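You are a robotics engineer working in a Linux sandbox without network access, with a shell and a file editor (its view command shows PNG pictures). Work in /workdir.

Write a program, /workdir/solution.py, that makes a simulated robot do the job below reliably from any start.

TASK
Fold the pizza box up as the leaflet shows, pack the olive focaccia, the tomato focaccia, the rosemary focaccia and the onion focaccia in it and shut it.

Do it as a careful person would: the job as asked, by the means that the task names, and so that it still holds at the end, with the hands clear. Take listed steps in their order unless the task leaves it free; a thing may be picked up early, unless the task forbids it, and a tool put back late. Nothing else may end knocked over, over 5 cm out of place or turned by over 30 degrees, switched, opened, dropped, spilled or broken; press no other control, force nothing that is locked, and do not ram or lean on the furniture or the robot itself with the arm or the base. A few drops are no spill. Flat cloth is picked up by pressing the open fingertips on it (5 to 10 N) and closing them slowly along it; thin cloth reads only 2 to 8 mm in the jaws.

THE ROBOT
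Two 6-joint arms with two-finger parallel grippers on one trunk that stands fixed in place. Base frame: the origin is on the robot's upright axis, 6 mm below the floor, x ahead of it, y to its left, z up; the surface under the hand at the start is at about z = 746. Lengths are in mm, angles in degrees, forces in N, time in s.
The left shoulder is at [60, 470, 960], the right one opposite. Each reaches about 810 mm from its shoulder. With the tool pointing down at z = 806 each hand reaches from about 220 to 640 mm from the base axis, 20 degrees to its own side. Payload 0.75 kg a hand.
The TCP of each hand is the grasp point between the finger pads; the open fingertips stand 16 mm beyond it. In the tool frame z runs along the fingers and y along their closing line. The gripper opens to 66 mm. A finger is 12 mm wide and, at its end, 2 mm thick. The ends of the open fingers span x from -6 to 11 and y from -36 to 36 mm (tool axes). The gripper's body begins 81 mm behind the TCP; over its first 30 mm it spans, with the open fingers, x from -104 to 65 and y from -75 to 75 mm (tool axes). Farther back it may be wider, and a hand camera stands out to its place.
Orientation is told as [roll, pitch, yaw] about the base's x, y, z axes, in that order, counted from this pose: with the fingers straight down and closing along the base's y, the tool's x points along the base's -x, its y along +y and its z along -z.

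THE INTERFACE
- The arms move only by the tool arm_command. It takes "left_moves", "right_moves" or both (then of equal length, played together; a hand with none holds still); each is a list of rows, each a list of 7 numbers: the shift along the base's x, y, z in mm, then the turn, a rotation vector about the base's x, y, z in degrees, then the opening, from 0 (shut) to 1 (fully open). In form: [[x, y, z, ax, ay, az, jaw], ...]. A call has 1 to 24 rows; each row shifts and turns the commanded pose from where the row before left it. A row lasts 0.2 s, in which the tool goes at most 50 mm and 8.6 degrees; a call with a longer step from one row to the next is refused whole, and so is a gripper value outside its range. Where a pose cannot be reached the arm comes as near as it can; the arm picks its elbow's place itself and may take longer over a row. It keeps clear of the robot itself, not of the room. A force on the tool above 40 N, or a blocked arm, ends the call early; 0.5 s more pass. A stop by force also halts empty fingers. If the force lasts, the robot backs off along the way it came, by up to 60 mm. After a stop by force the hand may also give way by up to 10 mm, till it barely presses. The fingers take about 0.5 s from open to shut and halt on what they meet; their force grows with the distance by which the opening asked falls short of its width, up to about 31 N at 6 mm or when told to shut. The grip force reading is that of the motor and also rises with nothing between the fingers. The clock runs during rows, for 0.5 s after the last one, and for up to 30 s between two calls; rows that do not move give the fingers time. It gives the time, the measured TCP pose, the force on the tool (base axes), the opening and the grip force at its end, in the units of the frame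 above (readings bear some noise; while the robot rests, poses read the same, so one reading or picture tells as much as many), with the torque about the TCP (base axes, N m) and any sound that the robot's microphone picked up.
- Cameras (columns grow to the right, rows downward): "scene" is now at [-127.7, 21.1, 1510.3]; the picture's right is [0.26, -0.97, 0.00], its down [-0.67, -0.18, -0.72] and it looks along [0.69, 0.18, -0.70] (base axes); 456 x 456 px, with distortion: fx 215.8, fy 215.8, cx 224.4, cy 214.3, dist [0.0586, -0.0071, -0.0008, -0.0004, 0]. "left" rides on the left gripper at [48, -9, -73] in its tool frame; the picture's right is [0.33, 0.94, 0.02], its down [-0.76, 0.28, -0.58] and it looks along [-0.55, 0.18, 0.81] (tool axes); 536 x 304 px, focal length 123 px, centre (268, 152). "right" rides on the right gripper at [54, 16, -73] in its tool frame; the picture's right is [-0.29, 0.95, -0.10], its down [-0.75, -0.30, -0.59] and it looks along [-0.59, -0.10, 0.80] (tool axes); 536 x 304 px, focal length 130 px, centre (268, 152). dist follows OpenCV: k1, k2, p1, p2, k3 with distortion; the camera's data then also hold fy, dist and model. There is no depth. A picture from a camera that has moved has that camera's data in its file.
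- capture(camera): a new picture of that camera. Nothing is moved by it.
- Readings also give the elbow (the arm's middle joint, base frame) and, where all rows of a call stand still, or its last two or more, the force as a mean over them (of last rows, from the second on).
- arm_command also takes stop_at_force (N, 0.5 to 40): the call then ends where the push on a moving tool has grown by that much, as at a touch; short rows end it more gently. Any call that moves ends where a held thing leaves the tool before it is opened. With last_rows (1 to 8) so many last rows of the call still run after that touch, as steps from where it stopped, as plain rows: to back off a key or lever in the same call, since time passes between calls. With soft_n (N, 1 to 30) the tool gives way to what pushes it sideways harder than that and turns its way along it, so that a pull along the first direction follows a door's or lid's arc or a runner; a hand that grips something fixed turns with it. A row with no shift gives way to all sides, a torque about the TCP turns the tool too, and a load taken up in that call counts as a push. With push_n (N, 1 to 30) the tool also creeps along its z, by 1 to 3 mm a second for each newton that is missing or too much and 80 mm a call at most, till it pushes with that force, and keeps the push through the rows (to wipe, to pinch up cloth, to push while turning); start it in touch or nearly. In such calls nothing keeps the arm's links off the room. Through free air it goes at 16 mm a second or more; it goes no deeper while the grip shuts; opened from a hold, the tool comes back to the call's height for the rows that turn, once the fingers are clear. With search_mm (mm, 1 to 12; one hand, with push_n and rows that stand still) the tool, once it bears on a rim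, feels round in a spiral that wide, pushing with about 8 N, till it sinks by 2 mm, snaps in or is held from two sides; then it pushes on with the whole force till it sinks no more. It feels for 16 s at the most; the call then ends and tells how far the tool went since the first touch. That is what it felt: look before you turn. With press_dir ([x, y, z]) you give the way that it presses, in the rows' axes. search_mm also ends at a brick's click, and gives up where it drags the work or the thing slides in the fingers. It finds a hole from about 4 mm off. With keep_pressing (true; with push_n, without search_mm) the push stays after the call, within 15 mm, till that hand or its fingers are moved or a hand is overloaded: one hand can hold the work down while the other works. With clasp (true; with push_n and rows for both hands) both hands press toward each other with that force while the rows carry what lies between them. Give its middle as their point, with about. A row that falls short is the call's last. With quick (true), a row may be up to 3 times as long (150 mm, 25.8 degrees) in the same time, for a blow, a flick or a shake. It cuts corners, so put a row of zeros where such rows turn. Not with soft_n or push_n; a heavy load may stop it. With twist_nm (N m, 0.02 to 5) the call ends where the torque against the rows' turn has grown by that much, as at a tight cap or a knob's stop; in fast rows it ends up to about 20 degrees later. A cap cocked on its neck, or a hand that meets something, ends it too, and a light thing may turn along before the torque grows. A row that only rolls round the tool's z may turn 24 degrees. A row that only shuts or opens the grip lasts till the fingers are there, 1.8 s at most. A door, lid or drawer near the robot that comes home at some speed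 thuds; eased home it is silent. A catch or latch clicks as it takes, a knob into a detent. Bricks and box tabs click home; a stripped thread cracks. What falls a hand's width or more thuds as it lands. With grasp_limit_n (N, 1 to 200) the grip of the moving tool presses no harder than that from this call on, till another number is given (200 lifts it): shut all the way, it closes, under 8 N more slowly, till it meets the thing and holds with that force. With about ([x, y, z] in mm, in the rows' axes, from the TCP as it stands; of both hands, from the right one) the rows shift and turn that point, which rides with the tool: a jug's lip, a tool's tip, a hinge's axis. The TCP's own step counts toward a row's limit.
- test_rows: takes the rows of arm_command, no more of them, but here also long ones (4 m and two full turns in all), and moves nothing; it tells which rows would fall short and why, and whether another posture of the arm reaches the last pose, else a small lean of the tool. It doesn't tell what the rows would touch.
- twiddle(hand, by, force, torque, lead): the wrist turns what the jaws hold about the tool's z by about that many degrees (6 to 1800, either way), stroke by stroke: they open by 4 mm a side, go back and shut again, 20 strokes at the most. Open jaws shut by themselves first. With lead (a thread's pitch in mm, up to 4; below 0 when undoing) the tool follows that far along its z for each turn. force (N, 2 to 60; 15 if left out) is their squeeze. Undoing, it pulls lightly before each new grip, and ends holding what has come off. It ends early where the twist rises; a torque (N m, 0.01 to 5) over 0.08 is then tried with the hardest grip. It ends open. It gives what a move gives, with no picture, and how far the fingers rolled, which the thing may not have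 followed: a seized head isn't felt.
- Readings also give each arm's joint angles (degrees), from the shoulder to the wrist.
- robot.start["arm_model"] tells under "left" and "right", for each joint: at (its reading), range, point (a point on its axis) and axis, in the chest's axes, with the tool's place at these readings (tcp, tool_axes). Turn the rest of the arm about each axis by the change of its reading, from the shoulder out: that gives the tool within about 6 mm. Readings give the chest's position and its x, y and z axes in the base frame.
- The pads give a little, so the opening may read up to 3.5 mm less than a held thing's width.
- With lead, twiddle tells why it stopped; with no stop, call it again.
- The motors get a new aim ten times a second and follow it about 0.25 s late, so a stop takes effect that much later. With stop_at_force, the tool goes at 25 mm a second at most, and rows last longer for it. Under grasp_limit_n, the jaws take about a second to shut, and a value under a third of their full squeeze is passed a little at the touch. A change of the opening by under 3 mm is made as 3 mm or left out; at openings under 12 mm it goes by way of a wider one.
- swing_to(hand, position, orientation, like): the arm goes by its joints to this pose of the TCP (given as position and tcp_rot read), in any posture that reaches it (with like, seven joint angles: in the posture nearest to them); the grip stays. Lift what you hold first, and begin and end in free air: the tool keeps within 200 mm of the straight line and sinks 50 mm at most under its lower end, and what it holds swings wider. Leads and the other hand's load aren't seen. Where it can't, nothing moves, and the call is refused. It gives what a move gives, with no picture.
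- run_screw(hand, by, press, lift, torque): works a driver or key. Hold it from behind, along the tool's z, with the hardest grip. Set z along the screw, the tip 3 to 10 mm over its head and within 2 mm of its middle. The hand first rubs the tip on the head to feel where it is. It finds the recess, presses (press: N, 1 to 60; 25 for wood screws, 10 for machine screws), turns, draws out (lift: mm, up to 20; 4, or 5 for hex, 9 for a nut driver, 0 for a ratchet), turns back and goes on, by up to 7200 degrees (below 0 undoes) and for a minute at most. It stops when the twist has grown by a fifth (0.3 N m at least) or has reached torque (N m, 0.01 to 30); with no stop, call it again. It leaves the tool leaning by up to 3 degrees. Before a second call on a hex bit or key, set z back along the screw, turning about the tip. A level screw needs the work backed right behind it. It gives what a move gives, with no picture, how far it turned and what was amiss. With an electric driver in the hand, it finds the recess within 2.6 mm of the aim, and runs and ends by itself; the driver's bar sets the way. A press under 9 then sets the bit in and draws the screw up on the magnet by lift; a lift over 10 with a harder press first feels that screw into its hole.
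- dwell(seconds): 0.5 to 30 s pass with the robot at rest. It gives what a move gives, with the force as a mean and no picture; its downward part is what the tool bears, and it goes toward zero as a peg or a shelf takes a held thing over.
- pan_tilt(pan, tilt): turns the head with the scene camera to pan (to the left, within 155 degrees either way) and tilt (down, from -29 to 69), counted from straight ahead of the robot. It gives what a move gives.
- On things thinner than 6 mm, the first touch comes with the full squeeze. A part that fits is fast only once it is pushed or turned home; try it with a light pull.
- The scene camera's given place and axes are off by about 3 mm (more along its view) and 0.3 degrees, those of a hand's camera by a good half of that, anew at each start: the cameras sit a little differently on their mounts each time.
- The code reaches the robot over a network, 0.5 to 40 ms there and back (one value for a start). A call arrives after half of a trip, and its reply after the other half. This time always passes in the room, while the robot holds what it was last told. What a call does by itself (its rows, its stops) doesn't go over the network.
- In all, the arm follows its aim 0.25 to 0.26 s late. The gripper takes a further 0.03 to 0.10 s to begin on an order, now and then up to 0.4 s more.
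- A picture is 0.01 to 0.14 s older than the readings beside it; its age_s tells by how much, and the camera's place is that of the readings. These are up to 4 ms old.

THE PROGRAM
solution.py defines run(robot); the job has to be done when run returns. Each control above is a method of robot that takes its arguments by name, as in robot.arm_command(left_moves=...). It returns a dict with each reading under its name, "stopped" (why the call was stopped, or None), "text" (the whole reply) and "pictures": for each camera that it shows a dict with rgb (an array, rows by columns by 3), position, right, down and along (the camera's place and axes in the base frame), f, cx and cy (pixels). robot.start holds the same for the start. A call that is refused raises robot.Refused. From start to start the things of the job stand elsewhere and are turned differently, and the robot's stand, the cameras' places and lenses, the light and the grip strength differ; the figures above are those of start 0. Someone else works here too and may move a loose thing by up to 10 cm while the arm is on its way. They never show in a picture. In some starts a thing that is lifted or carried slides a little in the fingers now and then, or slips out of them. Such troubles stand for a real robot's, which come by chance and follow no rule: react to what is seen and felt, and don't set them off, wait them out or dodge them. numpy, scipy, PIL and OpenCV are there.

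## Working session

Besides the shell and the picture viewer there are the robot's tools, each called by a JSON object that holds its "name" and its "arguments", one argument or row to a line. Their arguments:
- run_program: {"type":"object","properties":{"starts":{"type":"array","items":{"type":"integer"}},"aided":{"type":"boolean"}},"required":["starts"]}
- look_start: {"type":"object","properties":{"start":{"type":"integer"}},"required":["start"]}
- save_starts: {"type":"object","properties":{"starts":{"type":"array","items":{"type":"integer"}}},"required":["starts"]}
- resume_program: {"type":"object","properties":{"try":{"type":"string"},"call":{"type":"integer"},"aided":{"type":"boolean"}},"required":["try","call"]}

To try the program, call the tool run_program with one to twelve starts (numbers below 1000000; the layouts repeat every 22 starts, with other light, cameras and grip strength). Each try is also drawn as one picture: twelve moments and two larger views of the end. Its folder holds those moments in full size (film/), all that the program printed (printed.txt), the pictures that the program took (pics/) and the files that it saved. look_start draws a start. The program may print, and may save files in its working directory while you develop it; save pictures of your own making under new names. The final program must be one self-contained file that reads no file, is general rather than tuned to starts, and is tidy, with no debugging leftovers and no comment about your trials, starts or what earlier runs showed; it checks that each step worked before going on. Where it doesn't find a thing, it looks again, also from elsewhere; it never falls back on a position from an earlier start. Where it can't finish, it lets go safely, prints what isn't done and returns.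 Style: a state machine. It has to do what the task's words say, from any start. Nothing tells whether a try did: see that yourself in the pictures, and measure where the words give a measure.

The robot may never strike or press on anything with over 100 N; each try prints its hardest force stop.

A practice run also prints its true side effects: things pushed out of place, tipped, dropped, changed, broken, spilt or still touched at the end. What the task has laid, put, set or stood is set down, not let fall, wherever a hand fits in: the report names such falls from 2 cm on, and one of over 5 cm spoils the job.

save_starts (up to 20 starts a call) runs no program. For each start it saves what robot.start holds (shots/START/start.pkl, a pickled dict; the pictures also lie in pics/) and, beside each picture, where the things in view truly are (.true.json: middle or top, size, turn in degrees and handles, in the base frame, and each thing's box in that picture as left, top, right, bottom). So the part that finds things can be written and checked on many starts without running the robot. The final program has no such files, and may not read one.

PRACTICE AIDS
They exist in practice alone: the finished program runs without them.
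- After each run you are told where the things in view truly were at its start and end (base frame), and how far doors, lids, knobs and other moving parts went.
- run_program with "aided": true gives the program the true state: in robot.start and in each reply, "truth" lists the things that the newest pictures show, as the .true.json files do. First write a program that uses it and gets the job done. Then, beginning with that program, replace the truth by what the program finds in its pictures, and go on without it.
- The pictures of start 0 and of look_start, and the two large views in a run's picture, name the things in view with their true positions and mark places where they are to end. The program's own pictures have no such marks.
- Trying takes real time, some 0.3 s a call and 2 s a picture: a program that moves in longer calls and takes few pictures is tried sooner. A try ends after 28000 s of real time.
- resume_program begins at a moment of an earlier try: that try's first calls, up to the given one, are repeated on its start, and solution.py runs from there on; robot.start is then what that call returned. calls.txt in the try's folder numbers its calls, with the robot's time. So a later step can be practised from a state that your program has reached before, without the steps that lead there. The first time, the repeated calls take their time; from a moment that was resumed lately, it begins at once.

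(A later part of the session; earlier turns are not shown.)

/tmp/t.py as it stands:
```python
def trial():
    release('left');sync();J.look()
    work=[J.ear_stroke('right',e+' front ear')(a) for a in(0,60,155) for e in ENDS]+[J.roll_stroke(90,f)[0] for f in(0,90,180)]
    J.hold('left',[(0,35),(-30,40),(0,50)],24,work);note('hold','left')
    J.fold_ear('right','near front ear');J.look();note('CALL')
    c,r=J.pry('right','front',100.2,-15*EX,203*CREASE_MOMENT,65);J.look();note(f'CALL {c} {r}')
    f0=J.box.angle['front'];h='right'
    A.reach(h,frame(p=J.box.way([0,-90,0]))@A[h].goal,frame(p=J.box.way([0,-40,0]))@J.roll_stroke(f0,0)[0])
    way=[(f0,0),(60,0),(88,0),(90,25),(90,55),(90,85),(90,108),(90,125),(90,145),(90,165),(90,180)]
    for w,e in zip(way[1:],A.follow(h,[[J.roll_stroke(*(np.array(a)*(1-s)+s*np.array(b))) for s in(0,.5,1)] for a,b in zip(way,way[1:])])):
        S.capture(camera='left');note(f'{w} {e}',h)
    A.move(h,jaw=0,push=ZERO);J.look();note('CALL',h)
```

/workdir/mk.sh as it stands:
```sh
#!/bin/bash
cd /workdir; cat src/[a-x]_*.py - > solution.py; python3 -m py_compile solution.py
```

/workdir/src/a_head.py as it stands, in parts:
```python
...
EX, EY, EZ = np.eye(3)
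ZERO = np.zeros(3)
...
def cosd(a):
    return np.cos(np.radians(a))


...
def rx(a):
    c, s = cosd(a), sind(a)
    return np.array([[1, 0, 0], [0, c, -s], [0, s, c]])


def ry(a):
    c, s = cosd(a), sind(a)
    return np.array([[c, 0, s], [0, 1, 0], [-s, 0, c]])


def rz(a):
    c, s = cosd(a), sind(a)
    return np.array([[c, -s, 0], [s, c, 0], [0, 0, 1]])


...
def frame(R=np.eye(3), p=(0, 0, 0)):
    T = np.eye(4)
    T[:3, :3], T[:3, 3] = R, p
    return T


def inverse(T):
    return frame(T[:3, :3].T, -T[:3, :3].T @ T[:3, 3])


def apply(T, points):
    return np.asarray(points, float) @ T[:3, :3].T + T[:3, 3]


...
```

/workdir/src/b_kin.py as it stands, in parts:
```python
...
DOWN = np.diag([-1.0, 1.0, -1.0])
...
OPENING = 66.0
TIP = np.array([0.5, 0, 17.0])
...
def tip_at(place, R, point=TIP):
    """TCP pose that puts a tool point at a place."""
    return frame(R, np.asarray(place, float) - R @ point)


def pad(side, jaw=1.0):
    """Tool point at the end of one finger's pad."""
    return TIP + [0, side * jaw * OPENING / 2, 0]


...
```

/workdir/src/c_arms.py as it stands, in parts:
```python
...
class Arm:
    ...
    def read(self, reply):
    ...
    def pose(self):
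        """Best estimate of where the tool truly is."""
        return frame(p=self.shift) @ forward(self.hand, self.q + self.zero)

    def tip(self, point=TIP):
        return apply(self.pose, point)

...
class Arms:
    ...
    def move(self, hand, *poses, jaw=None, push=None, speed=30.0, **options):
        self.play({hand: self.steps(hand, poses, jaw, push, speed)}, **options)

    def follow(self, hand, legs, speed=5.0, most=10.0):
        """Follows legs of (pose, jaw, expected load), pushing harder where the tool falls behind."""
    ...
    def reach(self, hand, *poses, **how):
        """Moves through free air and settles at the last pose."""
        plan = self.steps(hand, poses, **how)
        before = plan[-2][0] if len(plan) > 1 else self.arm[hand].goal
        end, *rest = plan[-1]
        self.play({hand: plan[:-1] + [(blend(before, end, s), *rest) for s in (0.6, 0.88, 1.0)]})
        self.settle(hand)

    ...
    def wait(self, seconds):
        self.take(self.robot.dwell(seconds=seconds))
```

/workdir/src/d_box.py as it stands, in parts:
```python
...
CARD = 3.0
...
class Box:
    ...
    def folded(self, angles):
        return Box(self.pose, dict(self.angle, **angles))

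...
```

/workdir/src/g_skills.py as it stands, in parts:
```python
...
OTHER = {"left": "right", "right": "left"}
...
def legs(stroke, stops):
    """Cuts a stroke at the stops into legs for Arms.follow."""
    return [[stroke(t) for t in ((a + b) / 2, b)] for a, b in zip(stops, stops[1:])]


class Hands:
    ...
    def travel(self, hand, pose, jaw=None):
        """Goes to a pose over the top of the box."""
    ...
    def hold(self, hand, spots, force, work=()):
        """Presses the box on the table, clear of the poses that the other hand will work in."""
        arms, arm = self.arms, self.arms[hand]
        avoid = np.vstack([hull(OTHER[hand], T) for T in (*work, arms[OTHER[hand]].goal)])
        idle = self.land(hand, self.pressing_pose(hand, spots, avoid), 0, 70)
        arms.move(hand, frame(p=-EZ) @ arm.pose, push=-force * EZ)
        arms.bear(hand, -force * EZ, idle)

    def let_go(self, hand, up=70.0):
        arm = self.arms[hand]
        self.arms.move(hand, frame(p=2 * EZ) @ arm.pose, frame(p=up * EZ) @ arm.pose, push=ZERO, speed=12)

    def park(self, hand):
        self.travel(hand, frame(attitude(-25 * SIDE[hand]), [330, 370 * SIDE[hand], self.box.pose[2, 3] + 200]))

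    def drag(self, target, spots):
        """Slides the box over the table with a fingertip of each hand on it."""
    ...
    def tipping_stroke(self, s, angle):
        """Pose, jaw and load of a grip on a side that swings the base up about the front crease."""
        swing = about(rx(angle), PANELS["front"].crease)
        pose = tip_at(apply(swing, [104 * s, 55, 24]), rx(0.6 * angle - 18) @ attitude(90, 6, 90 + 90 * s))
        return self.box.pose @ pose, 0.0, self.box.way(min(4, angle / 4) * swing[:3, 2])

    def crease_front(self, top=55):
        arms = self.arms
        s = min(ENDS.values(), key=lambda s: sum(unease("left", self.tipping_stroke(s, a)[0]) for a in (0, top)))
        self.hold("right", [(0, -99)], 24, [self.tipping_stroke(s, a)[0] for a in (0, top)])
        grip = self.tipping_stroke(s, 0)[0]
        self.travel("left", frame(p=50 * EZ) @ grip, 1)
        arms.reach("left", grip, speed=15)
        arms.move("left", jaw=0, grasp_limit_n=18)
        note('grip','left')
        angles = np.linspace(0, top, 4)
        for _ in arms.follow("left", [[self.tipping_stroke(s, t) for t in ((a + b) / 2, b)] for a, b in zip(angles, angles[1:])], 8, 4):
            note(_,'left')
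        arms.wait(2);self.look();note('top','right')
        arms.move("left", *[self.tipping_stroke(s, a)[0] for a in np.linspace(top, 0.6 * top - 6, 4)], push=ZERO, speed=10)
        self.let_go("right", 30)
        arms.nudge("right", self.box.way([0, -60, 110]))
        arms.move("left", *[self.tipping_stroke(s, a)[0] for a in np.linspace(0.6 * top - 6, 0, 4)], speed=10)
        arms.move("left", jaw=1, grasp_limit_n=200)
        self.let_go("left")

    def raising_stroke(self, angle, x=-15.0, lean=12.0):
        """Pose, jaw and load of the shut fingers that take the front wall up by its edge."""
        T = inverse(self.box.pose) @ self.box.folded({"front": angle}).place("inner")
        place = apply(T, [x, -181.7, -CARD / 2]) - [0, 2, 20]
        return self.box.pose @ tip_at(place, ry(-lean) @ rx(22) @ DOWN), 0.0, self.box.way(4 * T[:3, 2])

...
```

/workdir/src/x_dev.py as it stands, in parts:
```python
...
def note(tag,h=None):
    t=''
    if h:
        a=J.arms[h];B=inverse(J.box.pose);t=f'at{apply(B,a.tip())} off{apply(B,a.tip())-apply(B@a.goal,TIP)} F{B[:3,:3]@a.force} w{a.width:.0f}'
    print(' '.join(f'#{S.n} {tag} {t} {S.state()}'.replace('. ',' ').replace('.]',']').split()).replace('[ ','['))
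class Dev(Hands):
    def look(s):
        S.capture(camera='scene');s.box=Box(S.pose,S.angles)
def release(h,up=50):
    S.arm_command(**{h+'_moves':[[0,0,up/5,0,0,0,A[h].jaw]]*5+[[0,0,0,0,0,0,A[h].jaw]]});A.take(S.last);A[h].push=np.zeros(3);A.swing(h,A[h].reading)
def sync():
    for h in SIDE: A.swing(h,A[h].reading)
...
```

{"name": "resume_program", "arguments": {
  "try": "037_start20",
  "call": 156,
  "aided": true
}}

```text
start 20: the program ran to its end; ended at 344 s after 69 calls; force stops 0; side effects: focaccia box is still touched; focaccia box front is still touched; focaccia box inner is still touched; picture: runs/038_start20/film.png
truly, at the start (base frame, mm): pizza box middle [388.0, 48.0, 737.0], turned -1.0 degrees; olive focaccia middle [294.0, -323.0, 758.0], turned -96.0 degrees; pizza box inside top [388.0, 49.0, 738.0], turned -1.0 degrees; tomato focaccia middle [346.0, -236.0, 758.0], turned -102.0 degrees; rosemary focaccia middle [368.0, -342.0, 758.0], turned 90.0 degrees; onion focaccia middle [452.0, -270.0, 758.0], turned -172.0 degrees; pizza box front wall middle [386.0, -58.0, 737.0], turned to -0.0 degrees (shut 90.0, open 0.0); pizza box wall top middle [385.0, -86.0, 737.0], turned to -0.0 degrees (shut 90.0, open 0.0); pizza box left side middle [262.0, 50.0, 737.0], turned to 0.0 degrees (shut 90.0, open 0.0); pizza box left front ear middle [260.0, -57.0, 737.0], turned to -0.0 degrees (shut 90.0, open 0.0); pizza box inner wall middle [385.0, -112.0, 737.0], turned to -0.0 degrees (shut 90.0, open 0.0); pizza box back wall middle [390.0, 153.0, 737.0], turned to -0.0 degrees (shut 90.0, open 0.0); pizza box right side middle [513.0, 45.0, 737.0], turned to 0.0 degrees (shut 90.0, open 0.0); pizza box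 right front ear middle [511.0, -62.0, 737.0], turned to -0.0 degrees (shut 90.0, open 0.0); serving board middle [365.0, -292.0, 742.0], turned -119.0 degrees; pizza box left back ear middle [264.0, 155.0, 737.0], turned to 0.0 degrees (shut 90.0, open 0.0)
truly, at the end (base frame, mm): pizza box middle [388.0, 98.0, 737.0], turned 6.0 degrees; olive focaccia middle [294.0, -323.0, 758.0], turned -96.0 degrees; pizza box inside top [388.0, 99.0, 738.0], turned 6.0 degrees; tomato focaccia middle [346.0, -236.0, 758.0], turned -102.0 degrees; rosemary focaccia middle [368.0, -342.0, 758.0], turned 90.0 degrees; onion focaccia middle [452.0, -270.0, 758.0], turned -172.0 degrees; pizza box wall top middle [397.0, 14.0, 782.0], turned to 148.7 degrees (shut 90.0, open 0.0); pizza box front wall middle [397.0, 14.0, 761.0], turned to 83.8 degrees (shut 90.0, open 0.0); pizza box inner wall middle [395.0, 29.0, 760.0], turned to 2.2 degrees (shut 90.0, open 0.0); pizza box back wall middle [377.0, 203.0, 737.0], turned to 0.0 degrees (shut 90.0, open 0.0); pizza box left front ear middle [289.0, 37.0, 762.0], turned to 164.1 degrees (shut 90.0, open 0.0); pizza box right side middle [499.0, 109.0, 759.0], turned to 66.2 degrees (shut 90.0, open 0.0); pizza box right front ear middle [497.0, 59.0, 762.0], turned to 164.6 degrees (shut 90.0, open 0.0); pizza box left side middle [277.0, 86.0, 759.0], turned to 64.8 degrees (shut 90.0, open 0.0); pizza box right back ear middle [491.0, 214.0, 757.0], turned to -7.1 degrees (shut 90.0, open 0.0); pizza box lid middle [367.0, 303.0, 737.0], turned to -0.0 degrees (shut 90.0, open 0.0)
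truly, parts that move: pizza box front wall turns from 90 (shut) to 0 (open) degrees: -0 at the start, -0 to 106.8 on the way, 83.8 at the end; pizza box wall top turns from 90 (shut) to 0 (open) degrees: -0 at the start, -0 to 148.7 on the way, 148.7 at the end; pizza box left side turns from 90 (shut) to 0 (open) degrees: 0 at the start, 0 to 85.2 on the way, 64.8 at the end; pizza box left front ear turns from 90 (shut) to 0 (open) degrees: -0 at the start, -0 to 165.6 on the way, 164.1 at the end; pizza box inner wall turns from 90 (shut) to 0 (open) degrees: -0 at the start, -0 to 12.1 on the way, 2.2 at the end; pizza box back wall turns from 90 (shut) to 0 (open) degrees: -0 at the start, -1.5 to 0.2 on the way, 0 at the end; pizza box right side turns from 90 (shut) to 0 (open) degrees: 0 at the start, 0 to 77.5 on the way, 66.2 at the end; pizza box right front ear turns from 90 (shut) to 0 (open) degrees: -0 at the start, -0 to 165.9 on the way, 164.6 at the end
#19 grip at[-104 56 25] off[0 1 1] F[-0 -1 -1] w2 [377 110]y-1 fbe=-7 ffe=86 fs=78 nfe=94 ns=85
#20 [0 -0 -1] at[-104 40 66] off[0 -0 1] F[-0 0 -5] w2 [377 106]y-1 tilt18 back=-1 front=18 ns=84
#21 [-1 1 0] at[-103 12 101] off[1 -2 0] F[-1 3 -5] w2 [377 94]y-1 tilt37 front=37
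#22 [-1 3 3] at[-103 -24 123] off[1 -1 -2] F[-0 3 -8] w3 [376 76]y-1 tilt55 front=55 nfe=92
#24 top at[2 -62 -59] off[1 0 1] F[-0 -1 27] w0 [376 76]y-1 tilt55
#31 CALL [387 99]y6 back=0 ffe=84 front=28 inner=1 nbe=1 ns=72 top=1
#41 hold at[2 34 2] off[1 -1 0] F[1 4 22] w0 [388 97]y6
#47 [2 3 -7] at[-12 -160 53] off[3 2 10] F[-7 -12 5] w0 [388 98]y6 front=38
#49 [2 3 -9] at[-10 -135 74] off[5 6 12] F[-2 -5 1] w0 [388 98]y6 front=53 inner=5 top=6
#51 [0 -1 -5] at[-17 -99 72] off[-2 1 -7] F[-2 -5 0] w0 [388 98]y6 ffe=86 front=75
#53 [-0 -3 -2] at[-22 -70 73] off[-8 3 -6] F[-3 -8 2] w5 [388 98]y6 ffe=138 fs=76 front=98 inner=6 nfe=120 ns=70 top=10
#55 [1 -2 -2] at[-22 -69 65] off[-8 4 -2] F[-4 -5 7] w38 [388 98]y6 ffe=150 fs=70 front=105 inner=12 nfe=144 ns=67 top=23
#57 [2 -4 -1] at[-21 -72 50] off[-6 6 -2] F[-5 -1 9] w66 [388 98]y6 ffe=156 fs=66 front=107 nfe=156 ns=66 top=62
#59 [1 -2 4] at[-10 -95 23] off[4 -17 -15] F[-2 2 5] w66 [388 98]y6 ffe=159 front=71 inner=9 nfe=158 top=141
#61 [1 0 4] at[-7 -80 30] off[8 -9 -1] F[-3 -5 4] w45 [388 98]y6 ffe=150 front=61 inner=7 nfe=150 top=134
#63 [-0 0 3] at[-7 -72 28] off[8 -3 5] F[1 2 2] w27 [388 98]y6 ffe=164 front=82 nfe=164
#65 [-1 0 -0] at[-7 -73 27] off[8 0 9] F[4 3 2] w19 [388 98]y6 ffe=166 front=87 nfe=166 top=142
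#67 [-2 -1 -3] at[-7 -75 27] off[8 2 10] F[7 5 1] w17 [388 98]y6 ffe=165 front=84 inner=2 nfe=164 top=148
#69 CALL at[-8 -76 27] off[8 2 10] F[3 3 2] w17 [388 98]y6
```

```bash
cd /workdir; python3 - <<'E'
s=open('src/g_skills.py').read()
s=s.replace("def crease_front(self, top=55)","def crease_front(self, top=72)").replace("rx(0.6 * angle - 18)","rx(0.45 * angle - 15)")
i=s.index("    def raising_stroke(")
s=s[:i]+'''    def hooking_stroke(self, front, slope):
        """Pose, jaw and load of a grip on the inner wall, which stands at slope to the table."""
        box = self.box.folded({"front": front, "top": 12, "inner": slope - front - 12})
        return box.place("inner") @ tip_at([0, -152, 0], rx(90) @ ry(-8) @ DOWN), 0.0, -np.interp(front, [18, 33], [8, 2]) * EZ

    def hook_inner(self, hand="left", top=148):
        arms = self.arms
        T = inverse(self.box.pose) @ self.box.place("inner")
        edge, root = apply(T, [0, -181.7, 0]), apply(T, [0, -151, 0])
        astride = self.box.pose @ tip_at([0, (edge[1] + root[1]) / 2, root[2]], rx(5) @ ry(-8) @ DOWN)
        self.travel(hand, frame(p=45 * EZ) @ astride, 1)
        arms.reach(hand, astride, speed=15)
        arms.move(hand, jaw=0)
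        self.look();note('pinched',hand)
        ideal = self.hooking_stroke(33, 85)[0]
        self.box.pose = frame(p=(arms[hand].tip() - apply(ideal, TIP)) * [1, 1, 0]) @ self.box.pose
        for _ in arms.follow(hand, legs(lambda s: self.hooking_stroke(33 - 15 * s, 85 + (top - 85) * s), [0, 0.5, 1]), 8, 4):
            note(_,hand)
        arms.wait(3);S.capture(camera='right');note('hook',hand)
        arms.move(hand, *[self.hooking_stroke(18 + 14 * s, top + (98 - top) * s)[0] for s in (0.5, 1)], push=ZERO, speed=10)
        arms.move(hand, jaw=1)
        self.let_go(hand)

    def rolling_stroke(self, front, top, inner, x=-10.0, lean=12.0):
        """Pose, jaw and load that roll the inner wall: one finger leads it round, the other backs the front wall."""
        box = self.box.folded({"front": front, "top": top, "inner": inner})
        T, slope = inverse(box.pose) @ box.place("inner"), front + top + inner
        place = apply(T, [x, -167, -CARD / 2 - np.interp(slope, [150, 200], [2, 0])])
        outside = -82 - 48 * cosd(front)
        jaw = np.interp(slope, [140, 175, 200, 225], [0, 1, 1, np.clip((place[1] - outside) / OPENING, 0, 1)])
        R = ry(-lean) @ rx(np.interp(slope, [130, 225], [22, 3])) @ DOWN
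        force = np.interp(slope, [100, 130, 180], [3, 8, 10])
        return box.pose @ tip_at(place, R, pad(1, jaw)), jaw, box.way(force * T[:3, 2] * [1, slope < 205, 1])

    def roll_inner(self, hand="right"):
        f, t, i = (self.box.angle[n] for n in ("front", "top", "inner"))
        way = np.array([(f, t, i), (f + 16, t + 12, i + 10), (66, t + 15, i + 12), (82, t + 18, i + 12), (83, 45, i + 13),
                        (85, 65, max(i + 13, 75)), (87, 80, 83), (89, 90, 88)])

        def stroke(s):
            return self.rolling_stroke(*[np.interp(s, range(len(way)), column) for column in way.T])

        self.hold(OTHER[hand], [(0, 35), (-30, 40), (0, 50)], 22, [stroke(s)[0] for s in (3, 4, 7)])
        self.look()
        before = frame(p=self.box.way([0, -16, 0])) @ stroke(0)[0]
        self.travel(hand, frame(p=50 * EZ) @ before, 0)
        self.arms.reach(hand, before, speed=15)
        for _ in self.arms.follow(hand, legs(stroke, range(len(way))), most=6):
            S.capture(camera='left');note(_,hand)
        self.arms.move(hand, jaw=0, push=ZERO)


'''
open('src/g_skills.py','w').write(s)
E
./mk.sh <<'E'
def trial():
    release('left');sync();J.look()
    J.drag(frame(rz(0),[385,160,J.box.pose[2,3]]),{'left':(0,170),'right':(0,-120)});J.look();note('CALL')
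    J.crease_front();J.park('right');J.look();note('CALL')
    if J.box.angle['front']<33: return
    J.hook_inner();J.look();note('CALL')
    if J.box.angle['inner']<33: return
    J.drag(frame(rz(0),[365,90,J.box.pose[2,3]]),{'left':(0,200),'right':(0,-20)});J.look();note('CALL')
    J.roll_inner();J.look();note('CALL','right')
E
```

```text
(no output)
```

{"name": "resume_program", "arguments": {
  "try": "037_start20",
  "call": 156,
  "aided": true
}}

```text
start 20: the program crashed; ended at 310 s after 39 calls; force stops 1, the hardest at 42 N; side effects: focaccia box left side is still touched; focaccia box left back ear is still touched; picture: runs/039_start20/film.png
truly, at the start (base frame, mm): pizza box middle [388.0, 48.0, 737.0], turned -1.0 degrees; olive focaccia middle [294.0, -323.0, 758.0], turned -96.0 degrees; pizza box inside top [388.0, 49.0, 738.0], turned -1.0 degrees; tomato focaccia middle [346.0, -236.0, 758.0], turned -102.0 degrees; rosemary focaccia middle [368.0, -342.0, 758.0], turned 90.0 degrees; onion focaccia middle [452.0, -270.0, 758.0], turned -172.0 degrees; pizza box front wall middle [386.0, -58.0, 737.0], turned to -0.0 degrees (shut 90.0, open 0.0); pizza box wall top middle [385.0, -86.0, 737.0], turned to -0.0 degrees (shut 90.0, open 0.0); pizza box left side middle [262.0, 50.0, 737.0], turned to 0.0 degrees (shut 90.0, open 0.0); pizza box left front ear middle [260.0, -57.0, 737.0], turned to -0.0 degrees (shut 90.0, open 0.0); pizza box inner wall middle [385.0, -112.0, 737.0], turned to -0.0 degrees (shut 90.0, open 0.0); pizza box back wall middle [390.0, 153.0, 737.0], turned to -0.0 degrees (shut 90.0, open 0.0); pizza box right side middle [513.0, 45.0, 737.0], turned to 0.0 degrees (shut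 90.0, open 0.0); pizza box right front ear middle [511.0, -62.0, 737.0], turned to -0.0 degrees (shut 90.0, open 0.0); serving board middle [365.0, -292.0, 742.0], turned -119.0 degrees; pizza box left back ear middle [264.0, 155.0, 737.0], turned to 0.0 degrees (shut 90.0, open 0.0)
truly, at the end (base frame, mm): pizza box middle [396.0, 98.0, 821.0], turned 6.0 degrees; olive focaccia middle [294.0, -323.0, 758.0], turned -96.0 degrees; pizza box inside top [396.0, 97.0, 823.0], turned 6.0 degrees; tomato focaccia middle [346.0, -236.0, 758.0], turned -102.0 degrees; rosemary focaccia middle [368.0, -342.0, 758.0], turned 90.0 degrees; onion focaccia middle [452.0, -270.0, 758.0], turned -172.0 degrees; pizza box front wall middle [401.0, 57.0, 739.0], turned to 72.9 degrees (shut 90.0, open 0.0); pizza box left back ear middle [290.0, 85.0, 929.0], turned to -4.9 degrees (shut 90.0, open 0.0); pizza box wall top middle [404.0, 30.0, 737.0], turned to 3.3 degrees (shut 90.0, open 0.0); pizza box inner wall middle [407.0, 3.0, 737.0], turned to 1.9 degrees (shut 90.0, open 0.0); pizza box left front ear middle [326.0, 47.0, 751.0], turned to 92.1 degrees (shut 90.0, open 0.0); pizza box right front ear middle [479.0, 61.0, 748.0], turned to 84.9 degrees (shut 90.0, open 0.0); pizza box left side middle [295.0, 63.0, 826.0], turned to 83.2 degrees (shut 90.0, open 0.0); pizza box back wall middle [394.0, 120.0, 925.0], turned to -1.5 degrees (shut 90.0, open 0.0); pizza box right side middle [505.0, 87.0, 826.0], turned to 77.5 degrees (shut 90.0, open 0.0); pizza box left lid wing middle [276.0, 133.0, 1025.0], turned to -0.0 degrees (shut 90.0, open 0.0)
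truly, parts that move: pizza box front wall turns from 90 (shut) to 0 (open) degrees: -0 at the start, -0 to 72.9 on the way, 72.9 at the end; pizza box wall top turns from 90 (shut) to 0 (open) degrees: -0 at the start, -0 to 3.3 on the way, 3.3 at the end; pizza box left side turns from 90 (shut) to 0 (open) degrees: 0 at the start, 0 to 84.7 on the way, 83.2 at the end; pizza box left front ear turns from 90 (shut) to 0 (open) degrees: -0 at the start, -0 to 93.6 on the way, 92.1 at the end; pizza box inner wall turns from 90 (shut) to 0 (open) degrees: -0 at the start, -0 to 1.9 on the way, 1.9 at the end; pizza box back wall turns from 90 (shut) to 0 (open) degrees: -0 at the start, -1.6 to -0 on the way, -1.5 at the end; pizza box right side turns from 90 (shut) to 0 (open) degrees: 0 at the start, 0 to 77.5 on the way, 77.5 at the end; pizza box right front ear turns from 90 (shut) to 0 (open) degrees: -0 at the start, -0 to 85.6 on the way, 84.9 at the end
#21 CALL [391 157]y1 fbe=-7 ffe=86 fs=78 nfe=94 ns=66
#33 grip at[-104 56 22] off[-0 1 -2] F[-1 0 1] w2 [392 159]y1 ns=83
#34 [-0 0 -0] at[-104 32 78] off[0 -1 1] F[-0 0 -6] w3 [392 151]y1 tilt25 back=-2 front=25
#35 [-1 2 3] at[-103 -10 116] off[1 -2 -2] F[-0 3 -6] w3 [393 131]y1 tilt49 front=49 nfe=92 ns=84
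#36 [-1 1 4] at[-103 -59 133] off[1 3 -5] F[1 6 -8] w3 [393 105]y1 tilt71 ffe=84 front=71
#38 top at[3 -44 -69] off[0 0 1] F[-3 -3 28] w0 [393 105]y1 tilt71
   !! 39 stops so far 1, the hardest at 42 N
   !! 39 stopped in row 8 (right hand) the force on the tool passed its limit at 42 N (the readings are from after the stop); the commanded pose is now the measured one
Traceback (most recent call last):
  File "solution.py", line 787, in run
    try: trial()
         ~~~~~^^
  File "solution.py", line 792, in trial
    J.crease_front();J.park('right');J.look();note('CALL')
    ~~~~~~~~~~~~~~^^
  File "solution.py", line 678, in crease_front
    arms.move("left", *[self.tipping_stroke(s, a)[0] for a in np.linspace(top, 0.6 * top - 6, 4)], push=ZERO, speed=10)
    ~~~~~~~~~^^^^^^^^^^^^^^^^^^^^^^^^^^^^^^^^^^^^^^^^^^^^^^^^^^^^^^^^^^^^^^^^^^^^^^^^^^^^^^^^^^^^^^^^^^^^^^^^^^^^^^^^^^
  File "solution.py", line 317, in move
    self.play({hand: self.steps(hand, poses, jaw, push, speed)}, **options)
    ~~~~~~~~~^^^^^^^^^^^^^^^^^^^^^^^^^^^^^^^^^^^^^^^^^^^^^^^^^^^^^^^^^^^^^^
  File "solution.py", line 314, in play
    raise Trouble(reply["stopped"] or short[0])
<run_path>.Trouble: stopped in row 8 (right hand): the force on the tool passed its limit at 42 N (the readings are from after the stop); the commanded pose is now the measured one
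```

```bash
cd /workdir; python3 - <<'E'
s=open('src/g_skills.py').read()
s=s.replace('''self.hold("right", [(0, -99)], 24,''','''self.hold("right", [(0, -99)], 19,''')
s=s.replace('''        arms.move("left", *[self.tipping_stroke(s, a)[0] for a in np.linspace(top, 0.6 * top - 6, 4)], push=ZERO, speed=10)
''','''        arms.move("right", arms["right"].pose, push=-6 * EZ)
        arms.move("left", *[self.tipping_stroke(s, a)[0] for a in np.linspace(top, 0.6 * top - 6, 4)], push=ZERO, speed=10)
''')
open('src/g_skills.py','w').write(s)
E
sed -n '/^def trial/,$p' solution.py | grep -v '385,160' | sed "s/release('left');//" > /tmp/t.py; ./mk.sh < /tmp/t.py
```

```text
(no output)
```

{"name": "resume_program", "arguments": {
  "try": "039_start20",
  "call": 177,
  "aided": true
}}

```text
start 20: the program crashed; ended at 406 s after 84 calls; force stops 1, the hardest at 42 N; side effects: focaccia box is still touched; focaccia box roll is still touched; picture: runs/040_start20/film.png
truly, at the start (base frame, mm): pizza box middle [388.0, 48.0, 737.0], turned -1.0 degrees; olive focaccia middle [294.0, -323.0, 758.0], turned -96.0 degrees; pizza box inside top [388.0, 49.0, 738.0], turned -1.0 degrees; tomato focaccia middle [346.0, -236.0, 758.0], turned -102.0 degrees; rosemary focaccia middle [368.0, -342.0, 758.0], turned 90.0 degrees; onion focaccia middle [452.0, -270.0, 758.0], turned -172.0 degrees; pizza box front wall middle [386.0, -58.0, 737.0], turned to -0.0 degrees (shut 90.0, open 0.0); pizza box wall top middle [385.0, -86.0, 737.0], turned to -0.0 degrees (shut 90.0, open 0.0); pizza box left side middle [262.0, 50.0, 737.0], turned to 0.0 degrees (shut 90.0, open 0.0); pizza box left front ear middle [260.0, -57.0, 737.0], turned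 to -0.0 degrees (shut 90.0, open 0.0); pizza box inner wall middle [385.0, -112.0, 737.0], turned to -0.0 degrees (shut 90.0, open 0.0); pizza box back wall middle [390.0, 153.0, 737.0], turned to -0.0 degrees (shut 90.0, open 0.0); pizza box right side middle [513.0, 45.0, 737.0], turned to 0.0 degrees (shut 90.0, open 0.0); pizza box right front ear middle [511.0, -62.0, 737.0], turned to -0.0 degrees (shut 90.0, open 0.0); serving board middle [365.0, -292.0, 742.0], turned -119.0 degrees; pizza box left back ear middle [264.0, 155.0, 737.0], turned to 0.0 degrees (shut 90.0, open 0.0)
truly, at the end (base frame, mm): pizza box middle [383.0, 95.0, 737.0], turned 4.0 degrees; olive focaccia middle [294.0, -323.0, 758.0], turned -96.0 degrees; pizza box inside top [382.0, 97.0, 738.0], turned 4.0 degrees; tomato focaccia middle [346.0, -236.0, 758.0], turned -102.0 degrees; rosemary focaccia middle [368.0, -342.0, 758.0], turned 90.0 degrees; onion focaccia middle [452.0, -270.0, 758.0], turned -172.0 degrees; pizza box inner wall middle [388.0, 18.0, 799.0], turned to 76.4 degrees (shut 90.0, open 0.0); pizza box wall top middle [390.0, -3.0, 786.0], turned to 7.3 degrees (shut 90.0, open 0.0); pizza box front wall middle [389.0, 6.0, 760.0], turned to 71.1 degrees (shut 90.0, open 0.0); pizza box back wall middle [374.0, 201.0, 737.0], turned to 0.0 degrees (shut 90.0, open 0.0); pizza box left front ear middle [307.0, 18.0, 768.0], turned to 104.4 degrees (shut 90.0, open 0.0); pizza box right side middle [487.0, 103.0, 761.0], turned to 83.4 degrees (shut 90.0, open 0.0); pizza box left side middle [274.0, 87.0, 760.0], turned to 73.0 degrees (shut 90.0, open 0.0); pizza box right back ear middle [482.0, 208.0, 760.0], turned to -7.1 degrees (shut 90.0, open 0.0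); pizza box left back ear middle [266.0, 192.0, 760.0], turned to -0.0 degrees (shut 90.0, open 0.0); pizza box lid middle [367.0, 301.0, 737.0], turned to -0.0 degrees (shut 90.0, open 0.0)
truly, parts that move: pizza box front wall turns from 90 (shut) to 0 (open) degrees: -0 at the start, -0 to 75.1 on the way, 71.1 at the end; pizza box wall top turns from 90 (shut) to 0 (open) degrees: -0 at the start, -0 to 20.6 on the way, 7.3 at the end; pizza box left side turns from 90 (shut) to 0 (open) degrees: 0 at the start, 0 to 93.8 on the way, 73 at the end; pizza box left front ear turns from 90 (shut) to 0 (open) degrees: -0 at the start, -0 to 159.8 on the way, 104.4 at the end; pizza box inner wall turns from 90 (shut) to 0 (open) degrees: -0 at the start, -0 to 130 on the way, 76.4 at the end; pizza box back wall turns from 90 (shut) to 0 (open) degrees: -0 at the start, -1.9 to 0.4 on the way, 0 at the end; pizza box right side turns from 90 (shut) to 0 (open) degrees: 0 at the start, 0 to 90.9 on the way, 83.4 at the end; pizza box right front ear turns from 90 (shut) to 0 (open) degrees: -0 at the start, -0 to 132.3 on the way, 89.2 at the end
ont=48
#18 [-1 2 3] at[-103 -62 133] off[1 -0 -4] F[-0 6 -8] w3 [394 105]y1 tilt71 ffe=84 front=71 nfe=92 ns=85
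#20 top at[1 -44 -69] off[0 0 1] F[-0 -2 20] w0 [394 105]y1 tilt71
#29 CALL [399 165]y11 back=-0 front=36 inner=1 ns=72 top=5
#35 pinched at[2 -136 42] off[1 -1 1] F[-1 2 2] w2 [400 152]y11 front=14 inner=47 top=21
#36 [-0 -0 0] at[2 -121 37] off[2 2 -2] F[2 -2 2] w2 [405 144]y11 front=11 inner=86 top=18
#37 [-1 1 4] at[-2 -115 17] off[-2 5 -10] F[1 1 4] w2 [404 138]y9 front=0 inner=129 top=16
#39 hook at[-2 -115 17] off[-2 5 -10] F[1 -0 4] w2 [404 138]y9
#43 CALL [401 144]y11 front=17 inner=73 top=8
#60 CALL [379 95]y4 nfe=79
#75 [-1 -3 3] at[-15 -103 52] off[-5 4 -4] F[-2 -6 2] w0 [381 93]y4 front=33 inner=102 nfe=81 top=11
#77 [1 -2 2] at[-13 -99 50] off[-5 3 1] F[-5 -5 11] w63 [381 93]y4 ffe=112 fs=81 front=60 nfe=123 ns=75
#79 [4 2 -2] at[-13 -88 48] off[-4 1 4] F[-9 -6 17] w66 [381 93]y4 ffe=132 fs=91 front=74 nfe=157 ns=92
#81 [3 1 -5] at[-8 -72 50] off[2 8 14] F[-10 -9 20] w47 [381 93]y4 ffe=128 nfe=160 ns=94
#83 [2 3 -5] at[-6 -70 51] off[4 3 24] F[-13 -17 31] w44 [382 95]y4 ffe=125 front=75 inner=106
   !! 84 stops so far 1, the hardest at 42 N
   !! 84 stopped in row 2 (right hand) the force on the tool passed its limit at 42 N (the readings are from after the stop); the commanded pose is now the measured one
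Traceback (most recent call last):
  File "solution.py", line 788, in run
    try: trial()
         ~~~~~^^
  File "solution.py", line 797, in trial
    J.roll_inner();J.look();note('CALL','right')
    ~~~~~~~~~~~~^^
  File "solution.py", line 733, in roll_inner
    for _ in self.arms.follow(hand, legs(stroke, range(len(way))), most=6):
             ~~~~~~~~~~~~~~~~^^^^^^^^^^^^^^^^^^^^^^^^^^^^^^^^^^^^^^^^^^^^^
  File "solution.py", line 323, in follow
    self.play({hand: self.chain(hand, [(pose, jaw, load + extra) for pose, jaw, load in leg], speed)})
    ~~~~~~~~~^^^^^^^^^^^^^^^^^^^^^^^^^^^^^^^^^^^^^^^^^^^^^^^^^^^^^^^^^^^^^^^^^^^^^^^^^^^^^^^^^^^^^^^^^
  File "solution.py", line 314, in play
    raise Trouble(reply["stopped"] or short[0])
<run_path>.Trouble: stopped in row 2 (right hand): the force on the tool passed its limit at 42 N (the readings are from after the stop); the commanded pose is now the measured one
```

```bash
cd /workdir && ls && ls src && cat mk.sh && wc -l src/[a-x]_*.py && cat src/a_head.py src/b_kin.py
```

```text
__pycache__
cal0.py
cam.py
fit0.py
geo_truth.py
handview.py
kin0.py
lg.py
lib0.py
mk.sh
mont.py
pics
runs
shots
show.sh
solution.py
src
start0
stiff.py
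summ.py
summ2.py
topview.py
trk.py
trk2.py
trk3.py
true_poses.pkl
a_head.py
b_kin.py
c_arms.py
d_box.py
g_skills.py
old_x_dev.py
old_y_steps.py
x_dev.py
#!/bin/bash
cd /workdir; cat src/[a-x]_*.py - > solution.py; python3 -m py_compile solution.py
   93 src/a_head.py
   82 src/b_kin.py
  195 src/c_arms.py
   71 src/d_box.py
  296 src/g_skills.py
   52 src/x_dev.py
  789 total
"""Folds a pizza box from its flat blank, packs four focaccias in it and shuts it."""
import collections
import functools
import itertools

import cv2
import numpy as np
from scipy.ndimage import map_coordinates
from scipy.optimize import least_squares
from scipy.spatial.distance import cdist
from scipy.spatial.transform import Rotation


class Trouble(Exception):
    """A step could not be carried out."""


# ---------------------------------------------------------------- geometry

EX, EY, EZ = np.eye(3)
ZERO = np.zeros(3)


def sind(a):
    return np.sin(np.radians(a))


def cosd(a):
    return np.cos(np.radians(a))


def atan2d(y, x):
    return np.degrees(np.arctan2(y, x))


def wrap(a, period=360.0):
    return (a + period / 2) % period - period / 2


def unit(v):
    v = np.asarray(v, float)
    return v / (np.linalg.norm(v, axis=-1, keepdims=True) + 1e-12)


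def rx(a):
    c, s = cosd(a), sind(a)
    return np.array([[1, 0, 0], [0, c, -s], [0, s, c]])


def ry(a):
    c, s = cosd(a), sind(a)
    return np.array([[c, 0, s], [0, 1, 0], [-s, 0, c]])


def rz(a):
    c, s = cosd(a), sind(a)
    return np.array([[c, -s, 0], [s, c, 0], [0, 0, 1]])


def turn(vector):
    """Rotation matrix of a rotation vector in degrees."""
    return cv2.Rodrigues(np.radians(np.asarray(vector, float)))[0]


def turn_vector(R):
    return Rotation.from_matrix(R).as_rotvec(degrees=True)


def frame(R=np.eye(3), p=(0, 0, 0)):
    T = np.eye(4)
    T[:3, :3], T[:3, 3] = R, p
    return T


def inverse(T):
    return frame(T[:3, :3].T, -T[:3, :3].T @ T[:3, 3])


def apply(T, points):
    return np.asarray(points, float) @ T[:3, :3].T + T[:3, 3]


def about(R, point):
    """The rigid motion that turns by R about a point."""
    return frame(R, np.asarray(point, float) - R @ point)


def blend(A, B, s, point=(0, 0, 0)):
    """The pose a share s of the way from A to B; the given tool point goes straight."""
    R = turn(s * turn_vector(B[:3, :3] @ A[:3, :3].T)) @ A[:3, :3]
    return frame(R, (1 - s) * apply(A, point) + s * apply(B, point) - R @ point)


# ---------------------------------------------------------------- arm kinematics

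SIDE = {"left": 1, "right": -1}
DOWN = np.diag([-1.0, 1.0, -1.0])
FLANGE = np.array([[0, 0, 1.0], [0, 1, 0], [-1, 0, 0]])
UPPER_ARM, FOREARM, HAND = np.array([59.55, 0, 300.0]), 300.0, 199.8
JOINT_RANGE = np.array([[-175, 175], [-104, 70], [2, 178], [-175, 175], [0, 126], [-175, 175]])
OPENING = 66.0
TIP = np.array([0.5, 0, 17.0])
FINGERS = np.array([(a * (5.5 + 0.37 * d), b * (2 + 0.36 * d), -d) for d in range(0, 61, 2) for a in (1, -1) for b in (1, -1)])


def shoulder(hand):
    return np.array([60.0, 470.0 * SIDE[hand], 959.9])


def forward(hand, q):
    """TCP pose at the six joint angles q."""
    s = -SIDE[hand]
    upper = rz(s * q[0]) @ ry(q[1])
    fore = upper @ ry(q[2] - 90)
    tool = fore @ rx(s * q[3]) @ ry(q[4]) @ rx(s * q[5])
    return frame(tool @ FLANGE, shoulder(hand) + upper @ UPPER_ARM + FOREARM * fore[:, 0] + HAND * tool[:, 0])


def joints_for(hand, T):
    """Elbow-up joint angles for a TCP pose, or None beyond the arm's length."""
    s = -SIDE[hand]
    w = T[:3, 3] - HAND * T[:3, 2] - shoulder(hand)
    a, b, d = np.linalg.norm(UPPER_ARM), FOREARM, np.linalg.norm(w)
    if d >= a + b:
        return None
    crank, azimuth = atan2d(UPPER_ARM[0], UPPER_ARM[2]), atan2d(w[1], w[0])
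    lift = 90 - crank - atan2d(w[2], np.hypot(w[0], w[1])) - np.degrees(np.arccos((a * a + d * d - b * b) / (2 * a * d)))
    bend = 180 + crank - np.degrees(np.arccos((a * a + b * b - d * d) / (2 * a * b)))
    M = (rz(azimuth) @ ry(lift + bend - 90)).T @ T[:3, :3] @ FLANGE.T
    return np.array([s * azimuth, lift, bend, s * atan2d(M[1, 0], -M[2, 0]),
                     np.degrees(np.arccos(np.clip(M[0, 0], -1, 1))), s * atan2d(M[0, 1], M[0, 2])])


def joint_margin(hand, T):
    """Degrees left to the nearest joint end; negative where the pose is out of reach."""
    q = joints_for(hand, T)
    return -90.0 if q is None else float(np.minimum(q - JOINT_RANGE[:, 0], JOINT_RANGE[:, 1] - q).min())


def attitude(yaw, lean=0.0, toward=0.0):
    """Tool turned by yaw about the upright, its tips then swung by lean toward an azimuth."""
    return rz(toward) @ ry(-lean) @ rz(yaw - toward) @ DOWN


def tip_at(place, R, point=TIP):
    """TCP pose that puts a tool point at a place."""
    return frame(R, np.asarray(place, float) - R @ point)


def pad(side, jaw=1.0):
    """Tool point at the end of one finger's pad."""
    return TIP + [0, side * jaw * OPENING / 2, 0]


def hull(hand, T, jaw=1.0):
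    """Balls (x, y, z, radius) that cover the hand and the forearm."""
    w = jaw * OPENING / 2
    finger = [(0, 2, 12, 6), (0, 4, 0, 10), (9, 7, -18, 11), (-9, 7, -18, 11), (15, 11, -40, 14), (-15, 11, -40, 14), (0, 11, -60, 18)]
    balls = np.array([(x, s * (w + y), z, r) for s in (1, -1) for x, y, z, r in finger]
                     + [(0, y, -86, 22) for y in (-56, -28, 0, 28, 56)]
                     + [(48, 10, -84, 21), (48, -10, -84, 21), (-96, 0, -117, 34), (-55, 0, -117, 26)]
                     + [(0, 0, z, 40) for z in (-125, -160, -200)], float)
    balls[:, :3] = apply(T, balls[:, :3])
    q = joints_for(hand, T)
    if q is None:
        return balls
    elbow = shoulder(hand) + rz(-SIDE[hand] * q[0]) @ ry(q[1]) @ UPPER_ARM
    return np.vstack([balls, np.c_[np.linspace(balls[-1, :3], elbow, 7), np.full(7, 36)]])


def gap(a, b):
    """Least distance between two sets of balls."""
    return float((cdist(a[:, :3], b[:, :3]) - a[:, 3:] - b[:, 3]).min()) if len(a) and len(b) else 1e3
```

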